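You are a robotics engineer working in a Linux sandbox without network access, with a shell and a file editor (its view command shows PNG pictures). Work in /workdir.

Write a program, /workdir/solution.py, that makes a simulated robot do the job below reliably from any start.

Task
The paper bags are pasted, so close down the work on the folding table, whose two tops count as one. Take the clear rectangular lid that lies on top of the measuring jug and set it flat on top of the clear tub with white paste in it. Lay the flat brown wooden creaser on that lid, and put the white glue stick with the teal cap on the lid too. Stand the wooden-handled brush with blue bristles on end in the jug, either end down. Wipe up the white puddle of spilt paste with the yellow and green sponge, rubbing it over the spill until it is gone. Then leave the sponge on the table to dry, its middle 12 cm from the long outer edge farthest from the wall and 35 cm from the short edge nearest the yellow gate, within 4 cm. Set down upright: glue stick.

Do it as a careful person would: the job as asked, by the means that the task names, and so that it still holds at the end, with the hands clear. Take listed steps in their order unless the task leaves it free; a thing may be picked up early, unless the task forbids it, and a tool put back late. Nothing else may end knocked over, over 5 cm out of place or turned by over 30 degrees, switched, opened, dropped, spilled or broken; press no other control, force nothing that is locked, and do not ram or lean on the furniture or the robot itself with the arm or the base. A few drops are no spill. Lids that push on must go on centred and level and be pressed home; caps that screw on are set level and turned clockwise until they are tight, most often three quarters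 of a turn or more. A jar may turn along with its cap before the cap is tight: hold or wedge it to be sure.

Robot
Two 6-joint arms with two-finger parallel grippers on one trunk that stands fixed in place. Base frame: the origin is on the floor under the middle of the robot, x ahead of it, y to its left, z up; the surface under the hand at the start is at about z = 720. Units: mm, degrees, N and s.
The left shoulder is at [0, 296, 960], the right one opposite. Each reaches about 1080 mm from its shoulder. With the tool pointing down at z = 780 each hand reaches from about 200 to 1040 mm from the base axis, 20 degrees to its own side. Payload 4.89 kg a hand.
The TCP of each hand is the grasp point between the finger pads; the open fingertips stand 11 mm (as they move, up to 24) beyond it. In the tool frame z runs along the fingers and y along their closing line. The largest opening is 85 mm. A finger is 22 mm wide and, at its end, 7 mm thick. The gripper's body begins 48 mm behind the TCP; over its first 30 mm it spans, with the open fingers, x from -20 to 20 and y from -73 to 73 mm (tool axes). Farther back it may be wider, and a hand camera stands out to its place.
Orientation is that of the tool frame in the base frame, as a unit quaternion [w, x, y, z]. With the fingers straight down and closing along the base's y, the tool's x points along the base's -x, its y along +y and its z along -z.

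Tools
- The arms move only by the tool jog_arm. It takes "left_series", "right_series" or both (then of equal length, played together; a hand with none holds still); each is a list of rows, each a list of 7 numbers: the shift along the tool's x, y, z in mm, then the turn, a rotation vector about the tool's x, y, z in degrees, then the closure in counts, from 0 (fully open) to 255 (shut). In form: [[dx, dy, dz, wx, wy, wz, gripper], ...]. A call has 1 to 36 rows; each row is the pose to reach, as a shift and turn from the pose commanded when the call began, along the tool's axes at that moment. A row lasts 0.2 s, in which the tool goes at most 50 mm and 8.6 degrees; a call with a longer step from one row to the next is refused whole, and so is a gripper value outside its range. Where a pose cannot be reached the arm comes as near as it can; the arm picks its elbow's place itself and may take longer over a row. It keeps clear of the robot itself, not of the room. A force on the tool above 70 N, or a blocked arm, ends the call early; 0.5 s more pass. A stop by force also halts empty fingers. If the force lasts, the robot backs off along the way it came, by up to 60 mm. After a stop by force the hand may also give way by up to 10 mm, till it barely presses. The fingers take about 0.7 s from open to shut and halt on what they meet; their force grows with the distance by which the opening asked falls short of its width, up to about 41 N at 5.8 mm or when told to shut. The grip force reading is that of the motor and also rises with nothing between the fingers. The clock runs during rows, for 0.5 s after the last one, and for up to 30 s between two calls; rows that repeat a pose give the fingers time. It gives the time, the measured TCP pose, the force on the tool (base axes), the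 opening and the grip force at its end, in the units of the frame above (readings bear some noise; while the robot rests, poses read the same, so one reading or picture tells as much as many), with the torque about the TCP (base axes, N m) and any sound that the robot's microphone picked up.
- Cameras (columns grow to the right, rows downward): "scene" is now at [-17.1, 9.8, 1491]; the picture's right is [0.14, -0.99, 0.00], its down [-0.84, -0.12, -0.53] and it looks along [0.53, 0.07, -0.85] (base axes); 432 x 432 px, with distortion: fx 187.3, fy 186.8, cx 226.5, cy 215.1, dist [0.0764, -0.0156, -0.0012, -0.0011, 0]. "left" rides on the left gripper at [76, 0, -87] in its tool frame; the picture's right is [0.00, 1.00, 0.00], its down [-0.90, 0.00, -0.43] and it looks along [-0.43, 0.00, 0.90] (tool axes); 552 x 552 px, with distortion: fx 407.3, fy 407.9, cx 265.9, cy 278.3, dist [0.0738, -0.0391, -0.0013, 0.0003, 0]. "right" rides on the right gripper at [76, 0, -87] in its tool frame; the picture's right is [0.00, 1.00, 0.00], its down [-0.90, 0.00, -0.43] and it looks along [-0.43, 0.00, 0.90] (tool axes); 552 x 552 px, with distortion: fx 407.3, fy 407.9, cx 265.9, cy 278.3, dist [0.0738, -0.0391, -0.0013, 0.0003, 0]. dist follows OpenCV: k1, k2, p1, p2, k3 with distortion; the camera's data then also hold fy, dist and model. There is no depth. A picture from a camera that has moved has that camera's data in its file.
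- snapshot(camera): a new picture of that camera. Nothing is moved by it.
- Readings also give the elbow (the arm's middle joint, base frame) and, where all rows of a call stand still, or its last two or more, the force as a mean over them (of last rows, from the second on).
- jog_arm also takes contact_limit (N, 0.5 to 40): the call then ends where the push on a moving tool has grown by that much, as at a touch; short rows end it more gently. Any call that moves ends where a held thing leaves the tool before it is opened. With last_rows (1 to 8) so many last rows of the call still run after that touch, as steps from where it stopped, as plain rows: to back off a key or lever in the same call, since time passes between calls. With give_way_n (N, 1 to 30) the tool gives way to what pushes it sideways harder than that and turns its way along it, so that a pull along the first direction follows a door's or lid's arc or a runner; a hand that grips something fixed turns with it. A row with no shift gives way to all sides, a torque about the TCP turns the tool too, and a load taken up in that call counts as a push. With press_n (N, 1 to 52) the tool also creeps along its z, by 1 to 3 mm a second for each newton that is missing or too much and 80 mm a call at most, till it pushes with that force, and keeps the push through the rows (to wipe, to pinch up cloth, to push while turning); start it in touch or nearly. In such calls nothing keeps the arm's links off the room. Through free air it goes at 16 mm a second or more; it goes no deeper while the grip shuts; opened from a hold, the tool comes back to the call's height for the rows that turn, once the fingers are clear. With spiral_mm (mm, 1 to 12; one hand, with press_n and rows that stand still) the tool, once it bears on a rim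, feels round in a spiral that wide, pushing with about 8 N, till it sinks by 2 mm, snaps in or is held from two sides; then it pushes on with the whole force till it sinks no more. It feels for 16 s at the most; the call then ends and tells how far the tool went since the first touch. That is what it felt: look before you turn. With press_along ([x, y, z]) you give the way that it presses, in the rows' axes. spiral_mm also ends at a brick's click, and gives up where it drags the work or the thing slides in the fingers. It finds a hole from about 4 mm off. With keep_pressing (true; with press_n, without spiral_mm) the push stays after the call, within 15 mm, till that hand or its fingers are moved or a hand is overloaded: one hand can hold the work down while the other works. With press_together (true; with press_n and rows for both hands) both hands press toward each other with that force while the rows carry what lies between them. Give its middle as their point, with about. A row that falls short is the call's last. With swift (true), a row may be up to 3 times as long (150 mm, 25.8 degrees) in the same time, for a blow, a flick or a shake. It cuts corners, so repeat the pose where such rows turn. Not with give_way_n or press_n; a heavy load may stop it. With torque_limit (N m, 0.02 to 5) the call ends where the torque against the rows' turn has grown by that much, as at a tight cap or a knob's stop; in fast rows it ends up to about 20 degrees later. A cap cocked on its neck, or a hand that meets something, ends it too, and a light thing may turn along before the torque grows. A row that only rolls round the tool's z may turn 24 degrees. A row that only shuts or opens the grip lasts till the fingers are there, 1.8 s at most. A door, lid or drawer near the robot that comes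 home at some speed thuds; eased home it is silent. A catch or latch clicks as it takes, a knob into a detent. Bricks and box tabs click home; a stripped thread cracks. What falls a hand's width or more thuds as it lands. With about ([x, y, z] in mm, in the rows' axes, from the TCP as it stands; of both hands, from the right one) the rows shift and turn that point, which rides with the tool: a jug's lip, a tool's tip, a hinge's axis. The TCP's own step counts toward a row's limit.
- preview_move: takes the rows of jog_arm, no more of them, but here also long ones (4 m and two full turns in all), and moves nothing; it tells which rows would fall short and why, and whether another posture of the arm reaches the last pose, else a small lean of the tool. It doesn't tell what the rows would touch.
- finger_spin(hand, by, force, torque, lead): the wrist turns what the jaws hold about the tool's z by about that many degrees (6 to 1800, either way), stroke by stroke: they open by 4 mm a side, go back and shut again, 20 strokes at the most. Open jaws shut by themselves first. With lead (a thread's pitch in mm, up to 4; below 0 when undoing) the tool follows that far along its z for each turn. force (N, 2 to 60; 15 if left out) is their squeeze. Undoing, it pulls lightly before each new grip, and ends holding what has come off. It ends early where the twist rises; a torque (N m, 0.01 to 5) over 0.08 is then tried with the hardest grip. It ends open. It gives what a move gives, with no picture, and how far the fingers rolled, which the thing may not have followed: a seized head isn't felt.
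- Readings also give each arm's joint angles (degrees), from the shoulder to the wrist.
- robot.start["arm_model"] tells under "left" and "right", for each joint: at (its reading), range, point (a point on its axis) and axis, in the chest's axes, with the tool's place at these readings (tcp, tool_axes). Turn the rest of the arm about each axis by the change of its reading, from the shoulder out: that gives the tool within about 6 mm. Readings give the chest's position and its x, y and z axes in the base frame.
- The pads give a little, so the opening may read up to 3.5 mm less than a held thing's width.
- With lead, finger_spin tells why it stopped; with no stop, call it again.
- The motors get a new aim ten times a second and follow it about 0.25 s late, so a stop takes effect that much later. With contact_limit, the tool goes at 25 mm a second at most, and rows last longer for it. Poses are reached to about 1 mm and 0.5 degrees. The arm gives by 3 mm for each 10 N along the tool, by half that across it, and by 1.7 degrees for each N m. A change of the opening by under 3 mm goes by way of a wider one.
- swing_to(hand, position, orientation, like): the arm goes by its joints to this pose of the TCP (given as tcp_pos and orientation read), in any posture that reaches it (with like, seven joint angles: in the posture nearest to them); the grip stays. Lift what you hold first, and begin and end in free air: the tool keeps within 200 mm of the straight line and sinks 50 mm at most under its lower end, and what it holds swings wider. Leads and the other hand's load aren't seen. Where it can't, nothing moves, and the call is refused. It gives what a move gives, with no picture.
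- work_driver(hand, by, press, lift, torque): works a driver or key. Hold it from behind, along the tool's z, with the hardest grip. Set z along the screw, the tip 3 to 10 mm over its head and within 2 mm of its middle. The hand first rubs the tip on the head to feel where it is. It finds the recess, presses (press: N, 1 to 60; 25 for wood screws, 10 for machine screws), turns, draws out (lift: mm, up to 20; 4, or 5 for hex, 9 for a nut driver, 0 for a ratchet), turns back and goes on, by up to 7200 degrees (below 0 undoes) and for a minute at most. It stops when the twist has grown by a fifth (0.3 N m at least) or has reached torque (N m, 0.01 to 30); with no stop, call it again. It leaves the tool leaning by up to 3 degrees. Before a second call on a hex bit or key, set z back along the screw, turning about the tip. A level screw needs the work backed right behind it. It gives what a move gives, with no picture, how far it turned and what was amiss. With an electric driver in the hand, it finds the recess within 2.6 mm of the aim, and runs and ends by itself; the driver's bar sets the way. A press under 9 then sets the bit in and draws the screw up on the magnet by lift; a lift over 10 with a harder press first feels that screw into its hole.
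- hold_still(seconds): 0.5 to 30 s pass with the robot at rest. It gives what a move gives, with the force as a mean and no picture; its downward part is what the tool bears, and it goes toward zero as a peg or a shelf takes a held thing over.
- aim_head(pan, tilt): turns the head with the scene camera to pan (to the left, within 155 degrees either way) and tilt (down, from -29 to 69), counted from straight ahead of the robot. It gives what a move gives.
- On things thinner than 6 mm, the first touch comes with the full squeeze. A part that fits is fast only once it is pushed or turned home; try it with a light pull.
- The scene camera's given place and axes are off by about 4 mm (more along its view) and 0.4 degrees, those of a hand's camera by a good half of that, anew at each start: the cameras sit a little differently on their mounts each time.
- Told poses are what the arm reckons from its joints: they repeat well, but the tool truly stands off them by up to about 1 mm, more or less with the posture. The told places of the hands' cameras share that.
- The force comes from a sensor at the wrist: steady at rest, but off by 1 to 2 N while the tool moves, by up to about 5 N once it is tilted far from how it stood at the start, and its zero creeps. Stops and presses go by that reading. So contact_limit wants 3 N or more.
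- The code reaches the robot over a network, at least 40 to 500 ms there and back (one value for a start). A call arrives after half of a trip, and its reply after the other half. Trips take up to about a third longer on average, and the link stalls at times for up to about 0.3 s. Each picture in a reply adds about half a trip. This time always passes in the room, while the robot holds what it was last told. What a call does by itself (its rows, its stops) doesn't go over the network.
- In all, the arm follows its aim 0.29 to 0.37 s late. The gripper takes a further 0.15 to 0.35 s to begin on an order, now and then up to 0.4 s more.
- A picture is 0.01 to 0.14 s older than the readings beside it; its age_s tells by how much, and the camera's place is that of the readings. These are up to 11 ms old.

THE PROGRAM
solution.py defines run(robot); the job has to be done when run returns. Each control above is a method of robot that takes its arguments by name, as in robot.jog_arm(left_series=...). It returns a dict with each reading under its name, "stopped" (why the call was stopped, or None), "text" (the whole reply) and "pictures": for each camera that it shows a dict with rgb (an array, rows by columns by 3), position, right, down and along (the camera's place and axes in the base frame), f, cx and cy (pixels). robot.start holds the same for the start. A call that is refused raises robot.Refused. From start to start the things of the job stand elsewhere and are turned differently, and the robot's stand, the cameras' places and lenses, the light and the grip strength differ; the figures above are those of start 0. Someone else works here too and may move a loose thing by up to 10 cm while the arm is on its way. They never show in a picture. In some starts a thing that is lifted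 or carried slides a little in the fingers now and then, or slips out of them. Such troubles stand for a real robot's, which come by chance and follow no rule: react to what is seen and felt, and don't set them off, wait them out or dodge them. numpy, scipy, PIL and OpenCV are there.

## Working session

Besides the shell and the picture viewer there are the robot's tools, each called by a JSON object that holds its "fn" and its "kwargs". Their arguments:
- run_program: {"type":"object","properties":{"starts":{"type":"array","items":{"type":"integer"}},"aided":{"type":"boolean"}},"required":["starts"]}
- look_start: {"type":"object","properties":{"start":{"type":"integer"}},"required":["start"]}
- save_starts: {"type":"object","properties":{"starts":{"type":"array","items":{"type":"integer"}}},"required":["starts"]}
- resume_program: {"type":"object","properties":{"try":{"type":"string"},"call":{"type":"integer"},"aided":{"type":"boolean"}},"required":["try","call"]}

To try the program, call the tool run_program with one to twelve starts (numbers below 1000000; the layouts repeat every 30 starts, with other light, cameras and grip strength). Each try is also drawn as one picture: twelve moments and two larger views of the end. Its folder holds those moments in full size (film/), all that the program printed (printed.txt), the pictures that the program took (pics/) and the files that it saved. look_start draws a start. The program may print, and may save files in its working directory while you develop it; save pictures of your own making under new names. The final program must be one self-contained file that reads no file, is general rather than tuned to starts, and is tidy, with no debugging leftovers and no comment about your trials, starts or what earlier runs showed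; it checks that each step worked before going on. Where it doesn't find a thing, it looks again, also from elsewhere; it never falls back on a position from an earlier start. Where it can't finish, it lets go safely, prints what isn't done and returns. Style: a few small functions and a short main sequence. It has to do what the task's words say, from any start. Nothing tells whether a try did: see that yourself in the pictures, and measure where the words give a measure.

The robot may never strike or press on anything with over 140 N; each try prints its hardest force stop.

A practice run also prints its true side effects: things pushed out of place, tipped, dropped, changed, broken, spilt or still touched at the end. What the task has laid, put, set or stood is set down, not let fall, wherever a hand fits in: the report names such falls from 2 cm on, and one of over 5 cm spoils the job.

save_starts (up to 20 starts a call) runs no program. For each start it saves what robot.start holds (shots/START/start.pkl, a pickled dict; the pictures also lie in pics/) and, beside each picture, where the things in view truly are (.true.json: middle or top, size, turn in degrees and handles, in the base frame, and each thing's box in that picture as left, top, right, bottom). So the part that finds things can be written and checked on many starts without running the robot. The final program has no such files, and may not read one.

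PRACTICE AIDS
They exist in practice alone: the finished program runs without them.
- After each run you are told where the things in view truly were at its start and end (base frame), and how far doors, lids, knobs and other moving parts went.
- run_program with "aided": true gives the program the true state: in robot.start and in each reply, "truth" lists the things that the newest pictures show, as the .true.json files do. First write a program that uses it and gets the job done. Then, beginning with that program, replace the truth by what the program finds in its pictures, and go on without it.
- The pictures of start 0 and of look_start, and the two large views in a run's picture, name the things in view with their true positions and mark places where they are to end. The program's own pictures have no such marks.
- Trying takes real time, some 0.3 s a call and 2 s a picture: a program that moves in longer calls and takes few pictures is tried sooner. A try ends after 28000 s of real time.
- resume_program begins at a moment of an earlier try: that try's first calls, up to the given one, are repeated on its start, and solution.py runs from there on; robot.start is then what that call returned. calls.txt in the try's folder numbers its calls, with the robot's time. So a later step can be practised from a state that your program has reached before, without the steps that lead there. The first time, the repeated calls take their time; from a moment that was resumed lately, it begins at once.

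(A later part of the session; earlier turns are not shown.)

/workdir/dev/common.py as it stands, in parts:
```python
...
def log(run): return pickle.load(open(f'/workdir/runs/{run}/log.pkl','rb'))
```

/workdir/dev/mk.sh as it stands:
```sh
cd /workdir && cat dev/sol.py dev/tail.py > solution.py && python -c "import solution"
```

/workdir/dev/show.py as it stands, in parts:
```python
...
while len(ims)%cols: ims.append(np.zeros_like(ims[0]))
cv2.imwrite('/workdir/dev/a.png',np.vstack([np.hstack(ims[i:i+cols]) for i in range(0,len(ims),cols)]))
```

{"fn": "run_program", "kwargs": {"starts": [0,1,3,5,7,8,10,13,15,16,20,22], "aided": true}}

```text
start 0: the program ran to its end; ended at 494 s after 252 calls; force stops 0; side effects: glue stick tipped; glue stick was dropped, not set down; glue stick was let fall 13 cm into its place; picture: runs/020_start0/film.png
truly, at the start (base frame, mm): tub lid middle [593.0, -364.0, 868.0], turned 67.0 degrees; paste tub middle [646.0, 68.0, 747.0], turned -173.0 degrees; wooden creaser middle [626.0, 226.0, 724.0], turned 30.0 degrees; glue stick middle [854.0, 260.0, 768.0], turned 28.0 degrees; paste brush middle [557.0, -116.0, 726.0], turned -148.0 degrees; measuring jug middle [599.0, -351.0, 792.0], turned 67.0 degrees; sponge middle [385.0, -2.0, 736.0]; folding table top [761.0, 150.0, 720.0], turned -90.0 degrees
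truly, at the end (base frame, mm): tub lid middle [645.0, 68.0, 777.0], turned -172.0 degrees; paste tub middle [646.0, 68.0, 747.0], turned -173.0 degrees; wooden creaser middle [618.0, 64.0, 781.0], turned -59.0 degrees; glue stick middle [867.0, 259.0, 733.0], turned -43.0 degrees; paste brush middle [584.0, -241.0, 735.0], turned -60.0 degrees; measuring jug middle [606.0, -368.0, 792.0], turned 62.0 degrees; sponge middle [452.0, -102.0, 736.0]; folding table top [761.0, 150.0, 720.0], turned -90.0 degrees
[0] fault {'glue stick': 0.3, 'brush': 0.5}
[154] Trying again: the glue stick slipped out of the fingers
[165] Not done: glue stick on the lid (no hand can take the glue stick to its place)
[198] Trying again: the brush slipped out of the fingers
[228] Trying again: the brush was not found
[260] Trying again: the brush was not found
[290] Trying again: the brush was not found
[321] Trying again: the brush was not found
[352] Trying again: the brush was not found
[383] Trying again: the brush was not found
[414] Trying again: the brush was not found
[420] Not done: brush in the jug (it did not work in several tries)

start 1: the program ran to its end; ended at 333 s after 148 calls; force stops 0; side effects: glue stick tipped; glue stick was dropped, not set down; glue stick was let fall 13 cm into its place; picture: runs/020_start1/film.png
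truly, at the start (base frame, mm): tub lid middle [549.0, -307.0, 868.0], turned -95.0 degrees; paste tub middle [740.0, 144.0, 747.0], turned 83.0 degrees; wooden creaser middle [677.0, 383.0, 724.0], turned 93.0 degrees; glue stick middle [876.0, 407.0, 768.0], turned -14.0 degrees; paste brush middle [528.0, -64.0, 726.0], turned -142.0 degrees; measuring jug middle [548.0, -322.0, 792.0], turned -95.0 degrees; sponge middle [507.0, 139.0, 736.0]; folding table top [811.0, 200.0, 720.0], turned -90.0 degrees
truly, at the end (base frame, mm): tub lid middle [739.0, 143.0, 777.0], turned -97.0 degrees; paste tub middle [740.0, 144.0, 747.0], turned 83.0 degrees; wooden creaser middle [745.0, 170.0, 781.0], turned 136.0 degrees; glue stick middle [900.0, 417.0, 733.0], turned -41.0 degrees; paste brush middle [584.0, -304.0, 823.0], turned -180.0 degrees; measuring jug middle [547.0, -322.0, 792.0], turned -95.0 degrees; sponge middle [504.0, -51.0, 736.0]; folding table top [811.0, 200.0, 720.0], turned -90.0 degrees
[0] fault {'lid': 0.5, 'glue stick': 0.1}
[82] Trying again: the lid slipped out of the fingers
[192] Trying again: the glue stick slipped out of the fingers
[203] Not done: glue stick on the lid (no hand can take the glue stick to its place)

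start 3: the program ran to its end; ended at 446 s after 191 calls; force stops 0; side effects: glue stick tipped; glue stick was dropped, not set down; picture: runs/020_start3/film.png
truly, at the start (base frame, mm): tub lid middle [672.0, -358.0, 868.0], turned -59.0 degrees; paste tub middle [880.0, -36.0, 747.0], turned -2.0 degrees; wooden creaser middle [563.0, 361.0, 724.0], turned 56.0 degrees; glue stick middle [717.0, 148.0, 768.0], turned -35.0 degrees; paste brush middle [516.0, -77.0, 726.0], turned 14.0 degrees; measuring jug middle [680.0, -371.0, 792.0], turned -59.0 degrees; sponge middle [623.0, 84.0, 736.0]; folding table top [861.0, 150.0, 720.0], turned -90.0 degrees
truly, at the end (base frame, mm): tub lid middle [881.0, -50.0, 777.0], turned 4.0 degrees; paste tub middle [880.0, -37.0, 747.0], turned -1.0 degrees; wooden creaser middle [856.0, -47.0, 781.0], turned -65.0 degrees; glue stick middle [445.0, 546.0, 732.0], turned 126.0 degrees; paste brush middle [707.0, -356.0, 822.0], turned -178.0 degrees; measuring jug middle [679.0, -371.0, 792.0], turned -59.0 degrees; sponge middle [558.0, -102.0, 736.0]; folding table top [861.0, 150.0, 720.0], turned -90.0 degrees
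[0] fault {'glue stick': 0.5, 'sponge': 0.5}
[156] Trying again: the glue stick slipped out of the fingers
[200] Trying again: the glue stick was not found
[245] Not done: glue stick on the lid (no hand can take the glue stick to its place)
[325] Trying again: the sponge slipped out of the fingers

start 5: the program ran to its end; ended at 288 s after 128 calls; force stops 0; side effects: none; picture: runs/020_start5/film.png
truly, at the start (base frame, mm): tub lid middle [624.0, -325.0, 868.0], turned -63.0 degrees; paste tub middle [680.0, -29.0, 747.0], turned -12.0 degrees; wooden creaser middle [624.0, 459.0, 724.0], turned -118.0 degrees; glue stick middle [765.0, 129.0, 768.0], turned 78.0 degrees; paste brush middle [502.0, -282.0, 726.0], turned 86.0 degrees; measuring jug middle [631.0, -338.0, 792.0], turned -63.0 degrees; sponge middle [674.0, 141.0, 736.0]; folding table top [811.0, 150.0, 720.0], turned -90.0 degrees
truly, at the end (base frame, mm): tub lid middle [680.0, -28.0, 777.0], turned -12.0 degrees; paste tub middle [680.0, -29.0, 747.0], turned -12.0 degrees; wooden creaser middle [647.0, -19.0, 781.0], turned -79.0 degrees; glue stick middle [737.0, -16.0, 825.0], turned 98.0 degrees; paste brush middle [607.0, -314.0, 870.0], turned 156.0 degrees; measuring jug middle [631.0, -338.0, 792.0], turned -63.0 degrees; sponge middle [503.0, -100.0, 736.0]; folding table top [811.0, 150.0, 720.0], turned -90.0 degrees
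[0] fault {'lid': 0.05, 'brush': 0.8}
[76] Trying again: the lid slipped out of the fingers
[207] Trying again: the brush slipped out of the fingers

start 7: the program ran to its end; ended at 324 s after 137 calls; force stops 0; side effects: wooden creaser was let fall 4 cm into its place; picture: runs/020_start7/film.png
truly, at the start (base frame, mm): tub lid middle [663.0, -87.0, 868.0], turned -79.0 degrees; paste tub middle [757.0, 134.0, 747.0], turned -64.0 degrees; wooden creaser middle [736.0, 316.0, 724.0], turned -59.0 degrees; glue stick middle [832.0, 308.0, 768.0], turned -177.0 degrees; paste brush middle [500.0, -67.0, 726.0], turned -73.0 degrees; measuring jug middle [666.0, -101.0, 792.0], turned -79.0 degrees; sponge middle [592.0, 136.0, 736.0]; folding table top [811.0, 200.0, 720.0], turned -90.0 degrees
truly, at the end (base frame, mm): tub lid middle [760.0, 129.0, 777.0], turned 116.0 degrees; paste tub middle [757.0, 134.0, 747.0], turned -64.0 degrees; wooden creaser middle [741.0, 188.0, 783.0], turned -48.0 degrees; glue stick middle [806.0, 93.0, 825.0], turned 155.0 degrees; paste brush middle [694.0, -71.0, 823.0], turned -151.0 degrees; measuring jug middle [666.0, -102.0, 792.0], turned -79.0 degrees; sponge middle [508.0, -55.0, 736.0]; folding table top [811.0, 200.0, 720.0], turned -90.0 degrees
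[0] fault {'lid': 0.7, 'creaser': 0.6}
[81] Trying again: the lid slipped out of the fingers
[166] Trying again: the creaser slipped out of the fingers

start 8: the program ran to its end; ended at 441 s after 185 calls; force stops 0; side effects: glue stick was let fall 4 cm into its place; picture: runs/020_start8/film.png
truly, at the start (base frame, mm): tub lid middle [708.0, -108.0, 868.0], turned -77.0 degrees; paste tub middle [778.0, 146.0, 747.0], turned 144.0 degrees; wooden creaser middle [719.0, 357.0, 724.0], turned 176.0 degrees; glue stick middle [862.0, 342.0, 768.0], turned -27.0 degrees; paste brush middle [529.0, -140.0, 726.0], turned -51.0 degrees; measuring jug middle [711.0, -122.0, 792.0], turned -77.0 degrees; sponge middle [559.0, 65.0, 736.0]; folding table top [861.0, 200.0, 720.0], turned -90.0 degrees
truly, at the end (base frame, mm): tub lid middle [779.0, 145.0, 777.0], turned 143.0 degrees; paste tub middle [778.0, 146.0, 747.0], turned 144.0 degrees; wooden creaser middle [761.0, 158.0, 781.0], turned 135.0 degrees; glue stick middle [819.0, 147.0, 825.0], turned -31.0 degrees; paste brush middle [741.0, -128.0, 824.0], turned -31.0 degrees; measuring jug middle [711.0, -122.0, 792.0], turned -77.0 degrees; sponge middle [555.0, -46.0, 736.0]; folding table top [861.0, 200.0, 720.0], turned -90.0 degrees
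[0] fault {'glue stick': 0.7, 'brush': 0.3}
[147] Trying again: the glue stick slipped out of the fingers
[181] Trying again: the brush slipped out of the fingers
[213] Trying again: the jug was not found
[256] Trying again: the jug was not found
[300] Trying again: the jug was not found

start 10: the program ran to its end; ended at 516 s after 214 calls; force stops 0; side effects: glue stick tipped; glue stick was dropped, not set down; tub lid was dropped, not set down; glue stick was let fall 17 cm into its place; picture: runs/020_start10/film.png
truly, at the start (base frame, mm): tub lid middle [583.0, -321.0, 868.0], turned -75.0 degrees; paste tub middle [688.0, 37.0, 747.0], turned 57.0 degrees; wooden creaser middle [588.0, 380.0, 724.0], turned 163.0 degrees; glue stick middle [767.0, 296.0, 768.0], turned -60.0 degrees; paste brush middle [388.0, -330.0, 726.0], turned -61.0 degrees; measuring jug middle [587.0, -335.0, 792.0], turned -75.0 degrees; sponge middle [450.0, -24.0, 736.0]; folding table top [761.0, 100.0, 720.0], turned -90.0 degrees
truly, at the end (base frame, mm): tub lid middle [682.0, 34.0, 777.0], turned -122.0 degrees; paste tub middle [688.0, 37.0, 747.0], turned 58.0 degrees; wooden creaser middle [671.0, 13.0, 781.0], turned 113.0 degrees; glue stick middle [774.0, 141.0, 733.0], turned -140.0 degrees; paste brush middle [617.0, -322.0, 823.0], turned 180.0 degrees; measuring jug middle [586.0, -339.0, 792.0], turned -75.0 degrees; sponge middle [454.0, -153.0, 736.0]; folding table top [761.0, 100.0, 720.0], turned -90.0 degrees
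[0] fault {'lid': 0.3, 'glue stick': 0.4}
[80] Trying again: the lid slipped out of the fingers
[130] Trying again: the lid slipped out of the fingers
[234] Trying again: the glue stick slipped out of the fingers
[255] Trying again: the fingers missed the glue stick
[276] Trying again: the fingers missed the glue stick
[296] Trying again: the fingers missed the glue stick
[317] Trying again: the fingers missed the glue stick
[338] Trying again: the fingers missed the glue stick
[359] Trying again: the fingers missed the glue stick
[380] Trying again: the fingers missed the glue stick
[387] Not done: glue stick on the lid (it did not work in several tries)

start 13: the program ran to its end; ended at 329 s after 143 calls; force stops 0; side effects: none; picture: runs/020_start13/film.png
truly, at the start (base frame, mm): tub lid middle [617.0, -299.0, 868.0], turned -90.0 degrees; paste tub middle [720.0, 10.0, 747.0], turned -90.0 degrees; wooden creaser middle [644.0, 385.0, 724.0], turned 171.0 degrees; glue stick middle [941.0, 427.0, 768.0], turned -24.0 degrees; paste brush middle [466.0, -149.0, 726.0], turned 54.0 degrees; measuring jug middle [617.0, -314.0, 792.0], turned -90.0 degrees; sponge middle [584.0, 17.0, 736.0]; folding table top [811.0, 150.0, 720.0], turned -90.0 degrees
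truly, at the end (base frame, mm): tub lid middle [723.0, 10.0, 777.0], turned -91.0 degrees; paste tub middle [720.0, 10.0, 747.0], turned -90.0 degrees; wooden creaser middle [726.0, 33.0, 781.0], turned 114.0 degrees; glue stick middle [698.0, -45.0, 825.0], turned -84.0 degrees; paste brush middle [649.0, -298.0, 822.0], turned 180.0 degrees; measuring jug middle [616.0, -314.0, 792.0], turned -90.0 degrees; sponge middle [504.0, -102.0, 736.0]; folding table top [811.0, 150.0, 720.0], turned -90.0 degrees
[0] fault {'brush': 2, 'creaser': 0.4}
[117] Trying again: the creaser slipped out of the fingers
[214] Trying again: the brush slipped out of the fingers

start 15: the program ran to its end; ended at 328 s after 136 calls; force stops 0; side effects: tub lid was dropped, not set down; tub lid was let fall 9 cm into its place; picture: runs/020_start15/film.png
truly, at the start (base frame, mm): tub lid middle [648.0, -187.0, 868.0], turned -68.0 degrees; paste tub middle [750.0, 92.0, 747.0], turned -76.0 degrees; wooden creaser middle [635.0, 329.0, 724.0], turned -100.0 degrees; glue stick middle [674.0, 225.0, 768.0], turned -99.0 degrees; paste brush middle [483.0, -266.0, 726.0], turned -111.0 degrees; measuring jug middle [653.0, -201.0, 792.0], turned -68.0 degrees; sponge middle [572.0, 92.0, 736.0]; folding table top [811.0, 150.0, 720.0], turned -90.0 degrees
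truly, at the end (base frame, mm): tub lid middle [746.0, 92.0, 777.0], turned 104.0 degrees; paste tub middle [750.0, 92.0, 747.0], turned -75.0 degrees; wooden creaser middle [750.0, 67.0, 781.0], turned -53.0 degrees; glue stick middle [708.0, 139.0, 825.0], turned -24.0 degrees; paste brush middle [583.0, -199.0, 870.0], turned -16.0 degrees; measuring jug middle [653.0, -201.0, 792.0], turned -68.0 degrees; sponge middle [501.0, -97.0, 736.0]; folding table top [811.0, 150.0, 720.0], turned -90.0 degrees
[0] fault {'lid': 0.85, 'brush': 0.65}
[84] Trying again: the lid slipped out of the fingers
[240] Trying again: the brush slipped out of the fingers

start 16: the program ran to its end; ended at 452 s after 168 calls; force stops 0; side effects: none; picture: runs/020_start16/film.png
truly, at the start (base frame, mm): tub lid middle [692.0, -332.0, 868.0], turned 176.0 degrees; paste tub middle [793.0, 40.0, 747.0], turned -158.0 degrees; wooden creaser middle [625.0, 391.0, 724.0], turned -77.0 degrees; glue stick middle [863.0, 259.0, 768.0], turned -88.0 degrees; paste brush middle [472.0, -8.0, 726.0], turned 92.0 degrees; measuring jug middle [677.0, -331.0, 792.0], turned 176.0 degrees; sponge middle [578.0, 19.0, 736.0]; folding table top [861.0, 150.0, 720.0], turned -90.0 degrees
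truly, at the end (base frame, mm): tub lid middle [792.0, 43.0, 777.0], turned -157.0 degrees; paste tub middle [793.0, 40.0, 747.0], turned -158.0 degrees; wooden creaser middle [765.0, 34.0, 781.0], turned -73.0 degrees; glue stick middle [829.0, 87.0, 825.0], turned 94.0 degrees; paste brush middle [729.0, -341.0, 822.0], turned 165.0 degrees; measuring jug middle [677.0, -331.0, 792.0], turned 176.0 degrees; sponge middle [558.0, -99.0, 736.0]; folding table top [861.0, 150.0, 720.0], turned -90.0 degrees
[0] fault {'glue stick': 0.2}
[159] Trying again: the glue stick slipped out of the fingers
[196] Trying again: the lid was not found
[245] Trying again: the lid was not found

start 20: the program ran to its end; ended at 410 s after 154 calls; force stops 0; side effects: none; picture: runs/020_start20/film.png
truly, at the start (base frame, mm): tub lid middle [636.0, -346.0, 868.0], turned -62.0 degrees; paste tub middle [667.0, 25.0, 747.0], turned -119.0 degrees; wooden creaser middle [660.0, 295.0, 724.0], turned 5.0 degrees; glue stick middle [885.0, 235.0, 768.0], turned -81.0 degrees; paste brush middle [434.0, -245.0, 726.0], turned 107.0 degrees; measuring jug middle [643.0, -359.0, 792.0], turned -62.0 degrees; sponge middle [468.0, -5.0, 736.0]; folding table top [811.0, 150.0, 720.0], turned -90.0 degrees
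truly, at the end (base frame, mm): tub lid middle [669.0, 25.0, 777.0], turned 61.0 degrees; paste tub middle [667.0, 25.0, 747.0], turned -119.0 degrees; wooden creaser middle [657.0, 1.0, 781.0], turned -67.0 degrees; glue stick middle [673.0, 84.0, 825.0], turned -19.0 degrees; paste brush middle [670.0, -353.0, 823.0], turned 165.0 degrees; measuring jug middle [642.0, -359.0, 792.0], turned -62.0 degrees; sponge middle [505.0, -104.0, 736.0]; folding table top [811.0, 150.0, 720.0], turned -90.0 degrees
[0] fault {'lid': 0.6, 'glue stick': 0.85}
[94] Trying again: the lid slipped out of the fingers
[228] Trying again: the glue stick slipped out of the fingers

start 22: the program ran to its end; ended at 332 s after 128 calls; force stops 0; side effects: wooden creaser was let fall 4 cm into its place; picture: runs/020_start22/film.png
truly, at the start (base frame, mm): tub lid middle [543.0, -356.0, 868.0], turned -92.0 degrees; paste tub middle [668.0, 52.0, 747.0], turned 11.0 degrees; wooden creaser middle [683.0, 240.0, 724.0], turned 141.0 degrees; glue stick middle [760.0, 327.0, 768.0], turned 98.0 degrees; paste brush middle [533.0, -143.0, 726.0], turned -32.0 degrees; measuring jug middle [543.0, -371.0, 792.0], turned -92.0 degrees; sponge middle [432.0, 64.0, 736.0]; folding table top [811.0, 150.0, 720.0], turned -90.0 degrees
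truly, at the end (base frame, mm): tub lid middle [667.0, 54.0, 777.0], turned 11.0 degrees; paste tub middle [668.0, 52.0, 747.0], turned 11.0 degrees; wooden creaser middle [697.0, 93.0, 781.0], turned 126.0 degrees; glue stick middle [631.0, 47.0, 825.0], turned -135.0 degrees; paste brush middle [578.0, -365.0, 823.0], turned 167.0 degrees; measuring jug middle [542.0, -371.0, 792.0], turned -92.0 degrees; sponge middle [509.0, -104.0, 736.0]; folding table top [811.0, 150.0, 720.0], turned -90.0 degrees
[0] fault {'creaser': 0.75, 'glue stick': 0.55}
[121] Trying again: the creaser slipped out of the fingers
[148] Trying again: the glue stick slipped out of the fingers
```

```bash
cd /workdir && sh dev/mk.sh; for s in 0 1 3 10; do echo == $s; grep -A400 "INJECTED DROP glue" runs/020_start$s/debug.txt | grep -v "^\[[0-9]*\]     #" | head -24 | cut -c1-150; done; for s in 5 15 8; do echo == $s; grep -A400 "INJECTED DROP brush" runs/020_start$s/debug.txt | grep -v "^\[[0-9]*\]     #" | head -24 | cut -c1-150; done
```

```text
== 0
[152] INJECTED DROP glue stick [806.1, 193.7, 904.0, -37.0, -0.3]
[154] PRINT Trying again: the glue stick slipped out of the fingers
[159]   PIC 22 #67 find/close_up/look
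[159] spot tub form0 score 1.74 [643.6, 65.8, 720.0, 7.3, 0.0]
[159] spot lid form0 score 1.79 [642.3, 65.4, 773.0, 7.3, 0.0]
[159] spot glue stick NONE
[163]   PIC 23 #69 find/close_up/look
[163] spot glue stick form0 score 1.11 [856.3, 264.0, 720.0, 0.0, 0.0]
[165]   PIC 24 #71 find/close_up/look
[165] spot glue stick form1 score 2.01 [866.3, 258.0, 720.0, 48.0, 0.0]
[165] PRINT Not done: glue stick on the lid (no hand can take the glue stick to its place)
[172]   PIC 25 #74 find/close_up/look
[172] spot jug form0 score 2.34 [591.9, -363.9, 720.0, 1.7, 0.0]
[176]   PIC 26 #76 find/close_up/look
[176] spot brush form0 score 3.63 [556.7, -116.5, 720.0, 32.0, 0.0]
[176] plan_grip brush right cost 1275 [504.4, -149.2, 745.0, -148.0, -45.0] gaps [ 87.  81.  96. 103.  inf  62.  59.] w35
[183]   PIC 27 #78 stand_brush/pick/approach
[183] still_there brush True [(3.16, 1.8)]
[188] feel_down -0.8
[196] INJECTED DROP brush [581.6, -264.9, 919.0, -80.9, -45.0]
[198] PRINT Trying again: the brush slipped out of the fingers
[204]   PIC 28 #87 find/close_up/look
[204] spot jug form0 score 1.97 [596.9, -382.6, 720.0, -0.8, 0.0]
[207]   PIC 29 #89 find/close_up/look
== 1
[190] INJECTED DROP glue stick [859.9, 375.9, 903.8, -60.9, -0.1]
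[192] PRINT Trying again: the glue stick slipped out of the fingers
[197]   PIC 29 #89 find/close_up/look
[197] spot tub form0 score 2.09 [740.0, 145.1, 720.0, 83.4, 0.0]
[197] spot lid form0 score 1.91 [738.8, 143.7, 773.0, 82.8, 0.0]
[197] spot glue stick NONE
[200]   PIC 30 #91 find/close_up/look
[200] spot glue stick form0 score 1.46 [895.5, 425.8, 720.0, 0.0, 0.0]
[203]   PIC 31 #93 find/close_up/look
[203] spot glue stick form1 score 2.00 [901.2, 421.0, 720.0, 46.0, 0.0]
[203] PRINT Not done: glue stick on the lid (no hand can take the glue stick to its place)
[209]   PIC 32 #96 find/close_up/look
[209] spot jug form0 score 2.28 [548.9, -305.6, 720.0, -0.1, 0.0]
[212]   PIC 33 #98 find/close_up/look
[212] spot brush form0 score 3.80 [529.2, -63.3, 720.0, 38.0, 0.0]
[212] plan_grip brush right cost 939 [598.5, -9.1, 747.3, 38.0, -30.0] gaps [ 40.  28. 118.  94.  inf  50.  93.] w17
[216]   PIC 34 #100 stand_brush/pick/approach
[216] still_there brush False [(3.49, 58.6)]
[218]   PIC 35 #102 find/close_up/look
[218] spot brush NONE
[221]   PIC 36 #104 approach/find/look
[221] spot brush form0 score 3.82 [484.7, -151.0, 720.0, 40.0, 0.0]
[223]   PIC 37 #106 find/close_up/look
[223] spot brush form0 score 3.79 [484.4, -150.3, 720.0, 40.0, 0.0]
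== 3
[155] INJECTED DROP glue stick [818.1, 66.8, 905.8, -16.9, 30.1]
[156] PRINT Trying again: the glue stick slipped out of the fingers
[168]   PIC 22 #70 find/close_up/look
[168] spot tub form0 score 1.92 [878.5, -37.0, 720.0, 178.1, 0.0]
[168] spot lid form0 score 1.84 [879.9, -50.8, 773.0, 3.3, 0.0]
[168] spot glue stick NONE
[176]   PIC 23 #73 find/close_up/look
[176] spot glue stick NONE
[178]   PIC 24 #75 pick/find/look
[178] spot glue stick NONE
[185]   PIC 25 #78 find/survey/look
[187]   PIC 26 #80 find/survey/look
[190]   PIC 27 #82 find/survey/look
[192]   PIC 28 #84 find/survey/look
[198]   PIC 29 #87 find/survey/look
[200]   PIC 30 #89 find/survey/look
[200] spot glue stick NONE
[200] PRINT Trying again: the glue stick was not found
[208]   PIC 31 #92 find/close_up/look
[208] spot tub form0 score 1.93 [878.3, -36.8, 720.0, 178.1, 0.0]
[208] spot lid form0 score 1.85 [880.0, -50.5, 773.0, 3.3, 0.0]
[208] spot glue stick NONE
[217]   PIC 32 #95 find/close_up/look
[217] spot glue stick NONE
== 10
[232] INJECTED DROP glue stick [737.2, 219.1, 950.4, 64.7, -0.2]
[234] PRINT Trying again: the glue stick slipped out of the fingers
[241]   PIC 32 #104 find/close_up/look
[241] spot tub form0 score 1.96 [687.1, 38.7, 720.0, 57.3, 0.0]
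[241] spot lid form0 score 1.86 [680.7, 34.2, 773.0, 56.9, 0.0]
[241] spot glue stick form1 score 4.75 [810.2, 98.2, 720.0, 128.0, 0.0]
[243]   PIC 33 #106 find/close_up/look
[243] spot glue stick form1 score 3.38 [809.3, 97.7, 720.0, 128.0, 0.0]
[243] plan_grip glue stick left cost 3505 [788.2, 124.7, 747.6, 128.0, -45.0] gaps [-8. -6. inf 47. inf inf -1.] w25
[250]   PIC 34 #108 put/pick/approach
[250] still_there glue stick True [(7.48, 1.0), (0.25, 41.1)]
[252] feel_down 22.0
[255] PRINT Trying again: the fingers missed the glue stick
[261]   PIC 35 #113 find/close_up/look
[261] spot tub form0 score 1.98 [687.2, 38.6, 720.0, 57.0, 0.0]
[261] spot lid form0 score 1.90 [680.3, 34.8, 773.0, 57.0, 0.0]
[261] spot glue stick form1 score 3.85 [809.9, 98.1, 720.0, 128.0, 0.0]
[264]   PIC 36 #115 find/close_up/look
[264] spot glue stick form1 score 3.74 [809.8, 98.0, 720.0, 128.0, 0.0]
[264] plan_grip glue stick left cost 3757 [789.6, 123.7, 748.7, 128.0, -35.0] gaps [-7. -8. inf 47. inf inf -9.] w25
[271]   PIC 37 #117 put/pick/approach
[271] still_there glue stick True [(7.01, 0.6), (0.25, 61.1)]
[273] feel_down 16.2
[276] PRINT Trying again: the fingers missed the glue stick
== 5
[206] INJECTED DROP brush [674.0, -352.4, 920.5, -29.8, -45.1]
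[207] PRINT Trying again: the brush slipped out of the fingers
[212]   PIC 31 #99 find/close_up/look
[212] spot jug form0 score 1.51 [624.4, -323.9, 720.0, 2.7, 0.0]
[212] spot brush NONE
[218]   PIC 32 #102 g/find_stains/look
[218] find_stains [(5328, (530+207j))]
[221]   PIC 33 #104 find/close_up/look
[221] spot sponge form0 score 2.48 [673.9, 138.2, 720.0, 118.0, 0.0]
[221] plan_grip sponge left cost 79 [673.9, 138.2, 754.2, -62.0, 0.0] gaps [ 41.  31.  inf  54. 112.  inf  82.] w48
[224]   PIC 34 #106 wipe_up/pick/approach
[224] still_there sponge True [(1.33, 4.2)]
[228] feel_down None
[235] feel_down 1.3
[264] feel_down 3.3
[271]   PIC 35 #119 g/find_stains/look
[271] find_stains []
[274]   PIC 36 #121 find/close_up/look
[274] spot sponge form0 score 2.37 [503.3, -101.6, 720.0, 0.0, 0.0]
[276]   PIC 37 #123 find/close_up/look
[276] spot tub form0 score 1.67 [679.7, -31.5, 720.0, 168.0, 0.0]
[276] spot lid form0 score 1.56 [679.4, -30.6, 773.0, 168.6, 0.0]
[276] spot creaser form0 score 8.88 [649.0, -24.8, 776.5, 316.0, 0.0]
[276]   PIC 38 #124 find/close_up/look
== 15
[238] INJECTED DROP brush [625.3, -232.1, 919.6, -38.0, -45.2]
[240] PRINT Trying again: the brush slipped out of the fingers
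[246]   PIC 34 #107 find/close_up/look
[246] spot jug form0 score 1.51 [646.4, -184.7, 720.0, -0.1, 0.0]
[246] spot brush NONE
[253]   PIC 35 #110 g/find_stains/look
[253] find_stains [(5285, (527+211j))]
[255]   PIC 36 #112 find/close_up/look
[255] spot sponge form0 score 4.02 [570.7, 92.3, 720.0, 98.0, 0.0]
[255] plan_grip sponge left cost 265 [570.7, 92.3, 754.2, -82.0, 0.0] gaps [ 34.  27. 177.  64.  55. 194. 140.] w48
[259]   PIC 37 #114 wipe_up/pick/approach
[259] still_there sponge True [(2.23, 2.3)]
[263] feel_down None
[271] feel_down 0.7
[303] feel_down 2.7
[309]   PIC 38 #127 g/find_stains/look
[309] find_stains []
[312]   PIC 39 #129 find/close_up/look
[312] spot sponge form0 score 3.79 [499.2, -97.0, 720.0, 120.0, 0.0]
[316]   PIC 40 #131 find/close_up/look
[316] spot tub form0 score 1.86 [748.2, 92.2, 720.0, 104.3, 0.0]
[316] spot lid form0 score 1.96 [744.8, 91.6, 773.0, 103.9, 0.0]
[316] spot creaser form0 score 5.14 [750.8, 64.3, 776.5, 340.0, 0.0]
[316]   PIC 41 #132 find/close_up/look
== 8
[179] INJECTED DROP brush [572.1, -74.3, 922.3, 94.2, -29.9]
[181] PRINT Trying again: the brush slipped out of the fingers
[187]   PIC 26 #83 find/close_up/look
[187] spot jug form0 score 2.68 [708.5, -107.2, 720.0, -0.4, 0.0]
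[189]   PIC 27 #85 find/close_up/look
[189] spot brush form0 score 3.60 [593.4, -153.7, 720.0, 92.0, 0.0]
[189] plan_grip brush right cost 1264 [595.6, -215.4, 745.0, -88.0, -45.0] gaps [ inf  inf  31.  inf  inf 152.  15.] w35
[195]   PIC 28 #87 stand_brush/pick/approach
[195] still_there brush True [(4.68, 2.5)]
[199] feel_down -0.4
[208]   PIC 29 #92 stand_brush/lower/approach
[208] still_there jug False []
[211]   PIC 30 #94 find/close_up/look
[211] spot jug NONE
[213]   PIC 31 #96 approach/find/look
[213] spot jug NONE
[213] PRINT Trying again: the jug was not found
[222] feel_down 0.3
[230]   PIC 32 #102 find/close_up/look
[230] spot jug form0 score 2.64 [708.2, -107.3, 720.0, -0.8, 0.0]
[232]   PIC 33 #104 find/close_up/look
[232] spot brush form0 score 4.88 [594.0, -154.7, 720.0, 92.0, 0.0]
[232] plan_grip brush right cost 1264 [596.2, -216.4, 745.0, -88.0, -45.0] gaps [ inf  inf  31.  inf  inf 153.  16.] w35
[238]   PIC 34 #106 stand_brush/pick/approach
```

```bash
cd /workdir/dev && cat > pick.py <<'E'
from common import *
import sys
cols,size=int(sys.argv[1]),int(sys.argv[2]); ims=[]
for a in sys.argv[3:]:
    run,idx=a.split(':'); L=log(run)
    for i in map(int,idx.split(',')):
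        e=L[i]; im=cv2.resize(e['pic']['rgb'][:,:,::-1],(size,size),interpolation=cv2.INTER_AREA).copy()
        cv2.putText(im,f"{run[4:]} {i} {e['tag']}",(4,16),0,0.5,(0,255,255),1); ims.append(im)
while len(ims)%cols: ims.append(np.zeros_like(ims[0]))
cv2.imwrite('/workdir/dev/a.png',np.vstack([np.hstack(ims[i:i+cols]) for i in range(0,len(ims),cols)]))
E
python pick.py 4 420 020_start0:23,24,28,29 020_start1:30,31 020_start10:33,34 020_start5:31 020_start15:34 020_start8:29,30 020_start3:23,24,30 020_start13:26
```

```text
(no output)
```

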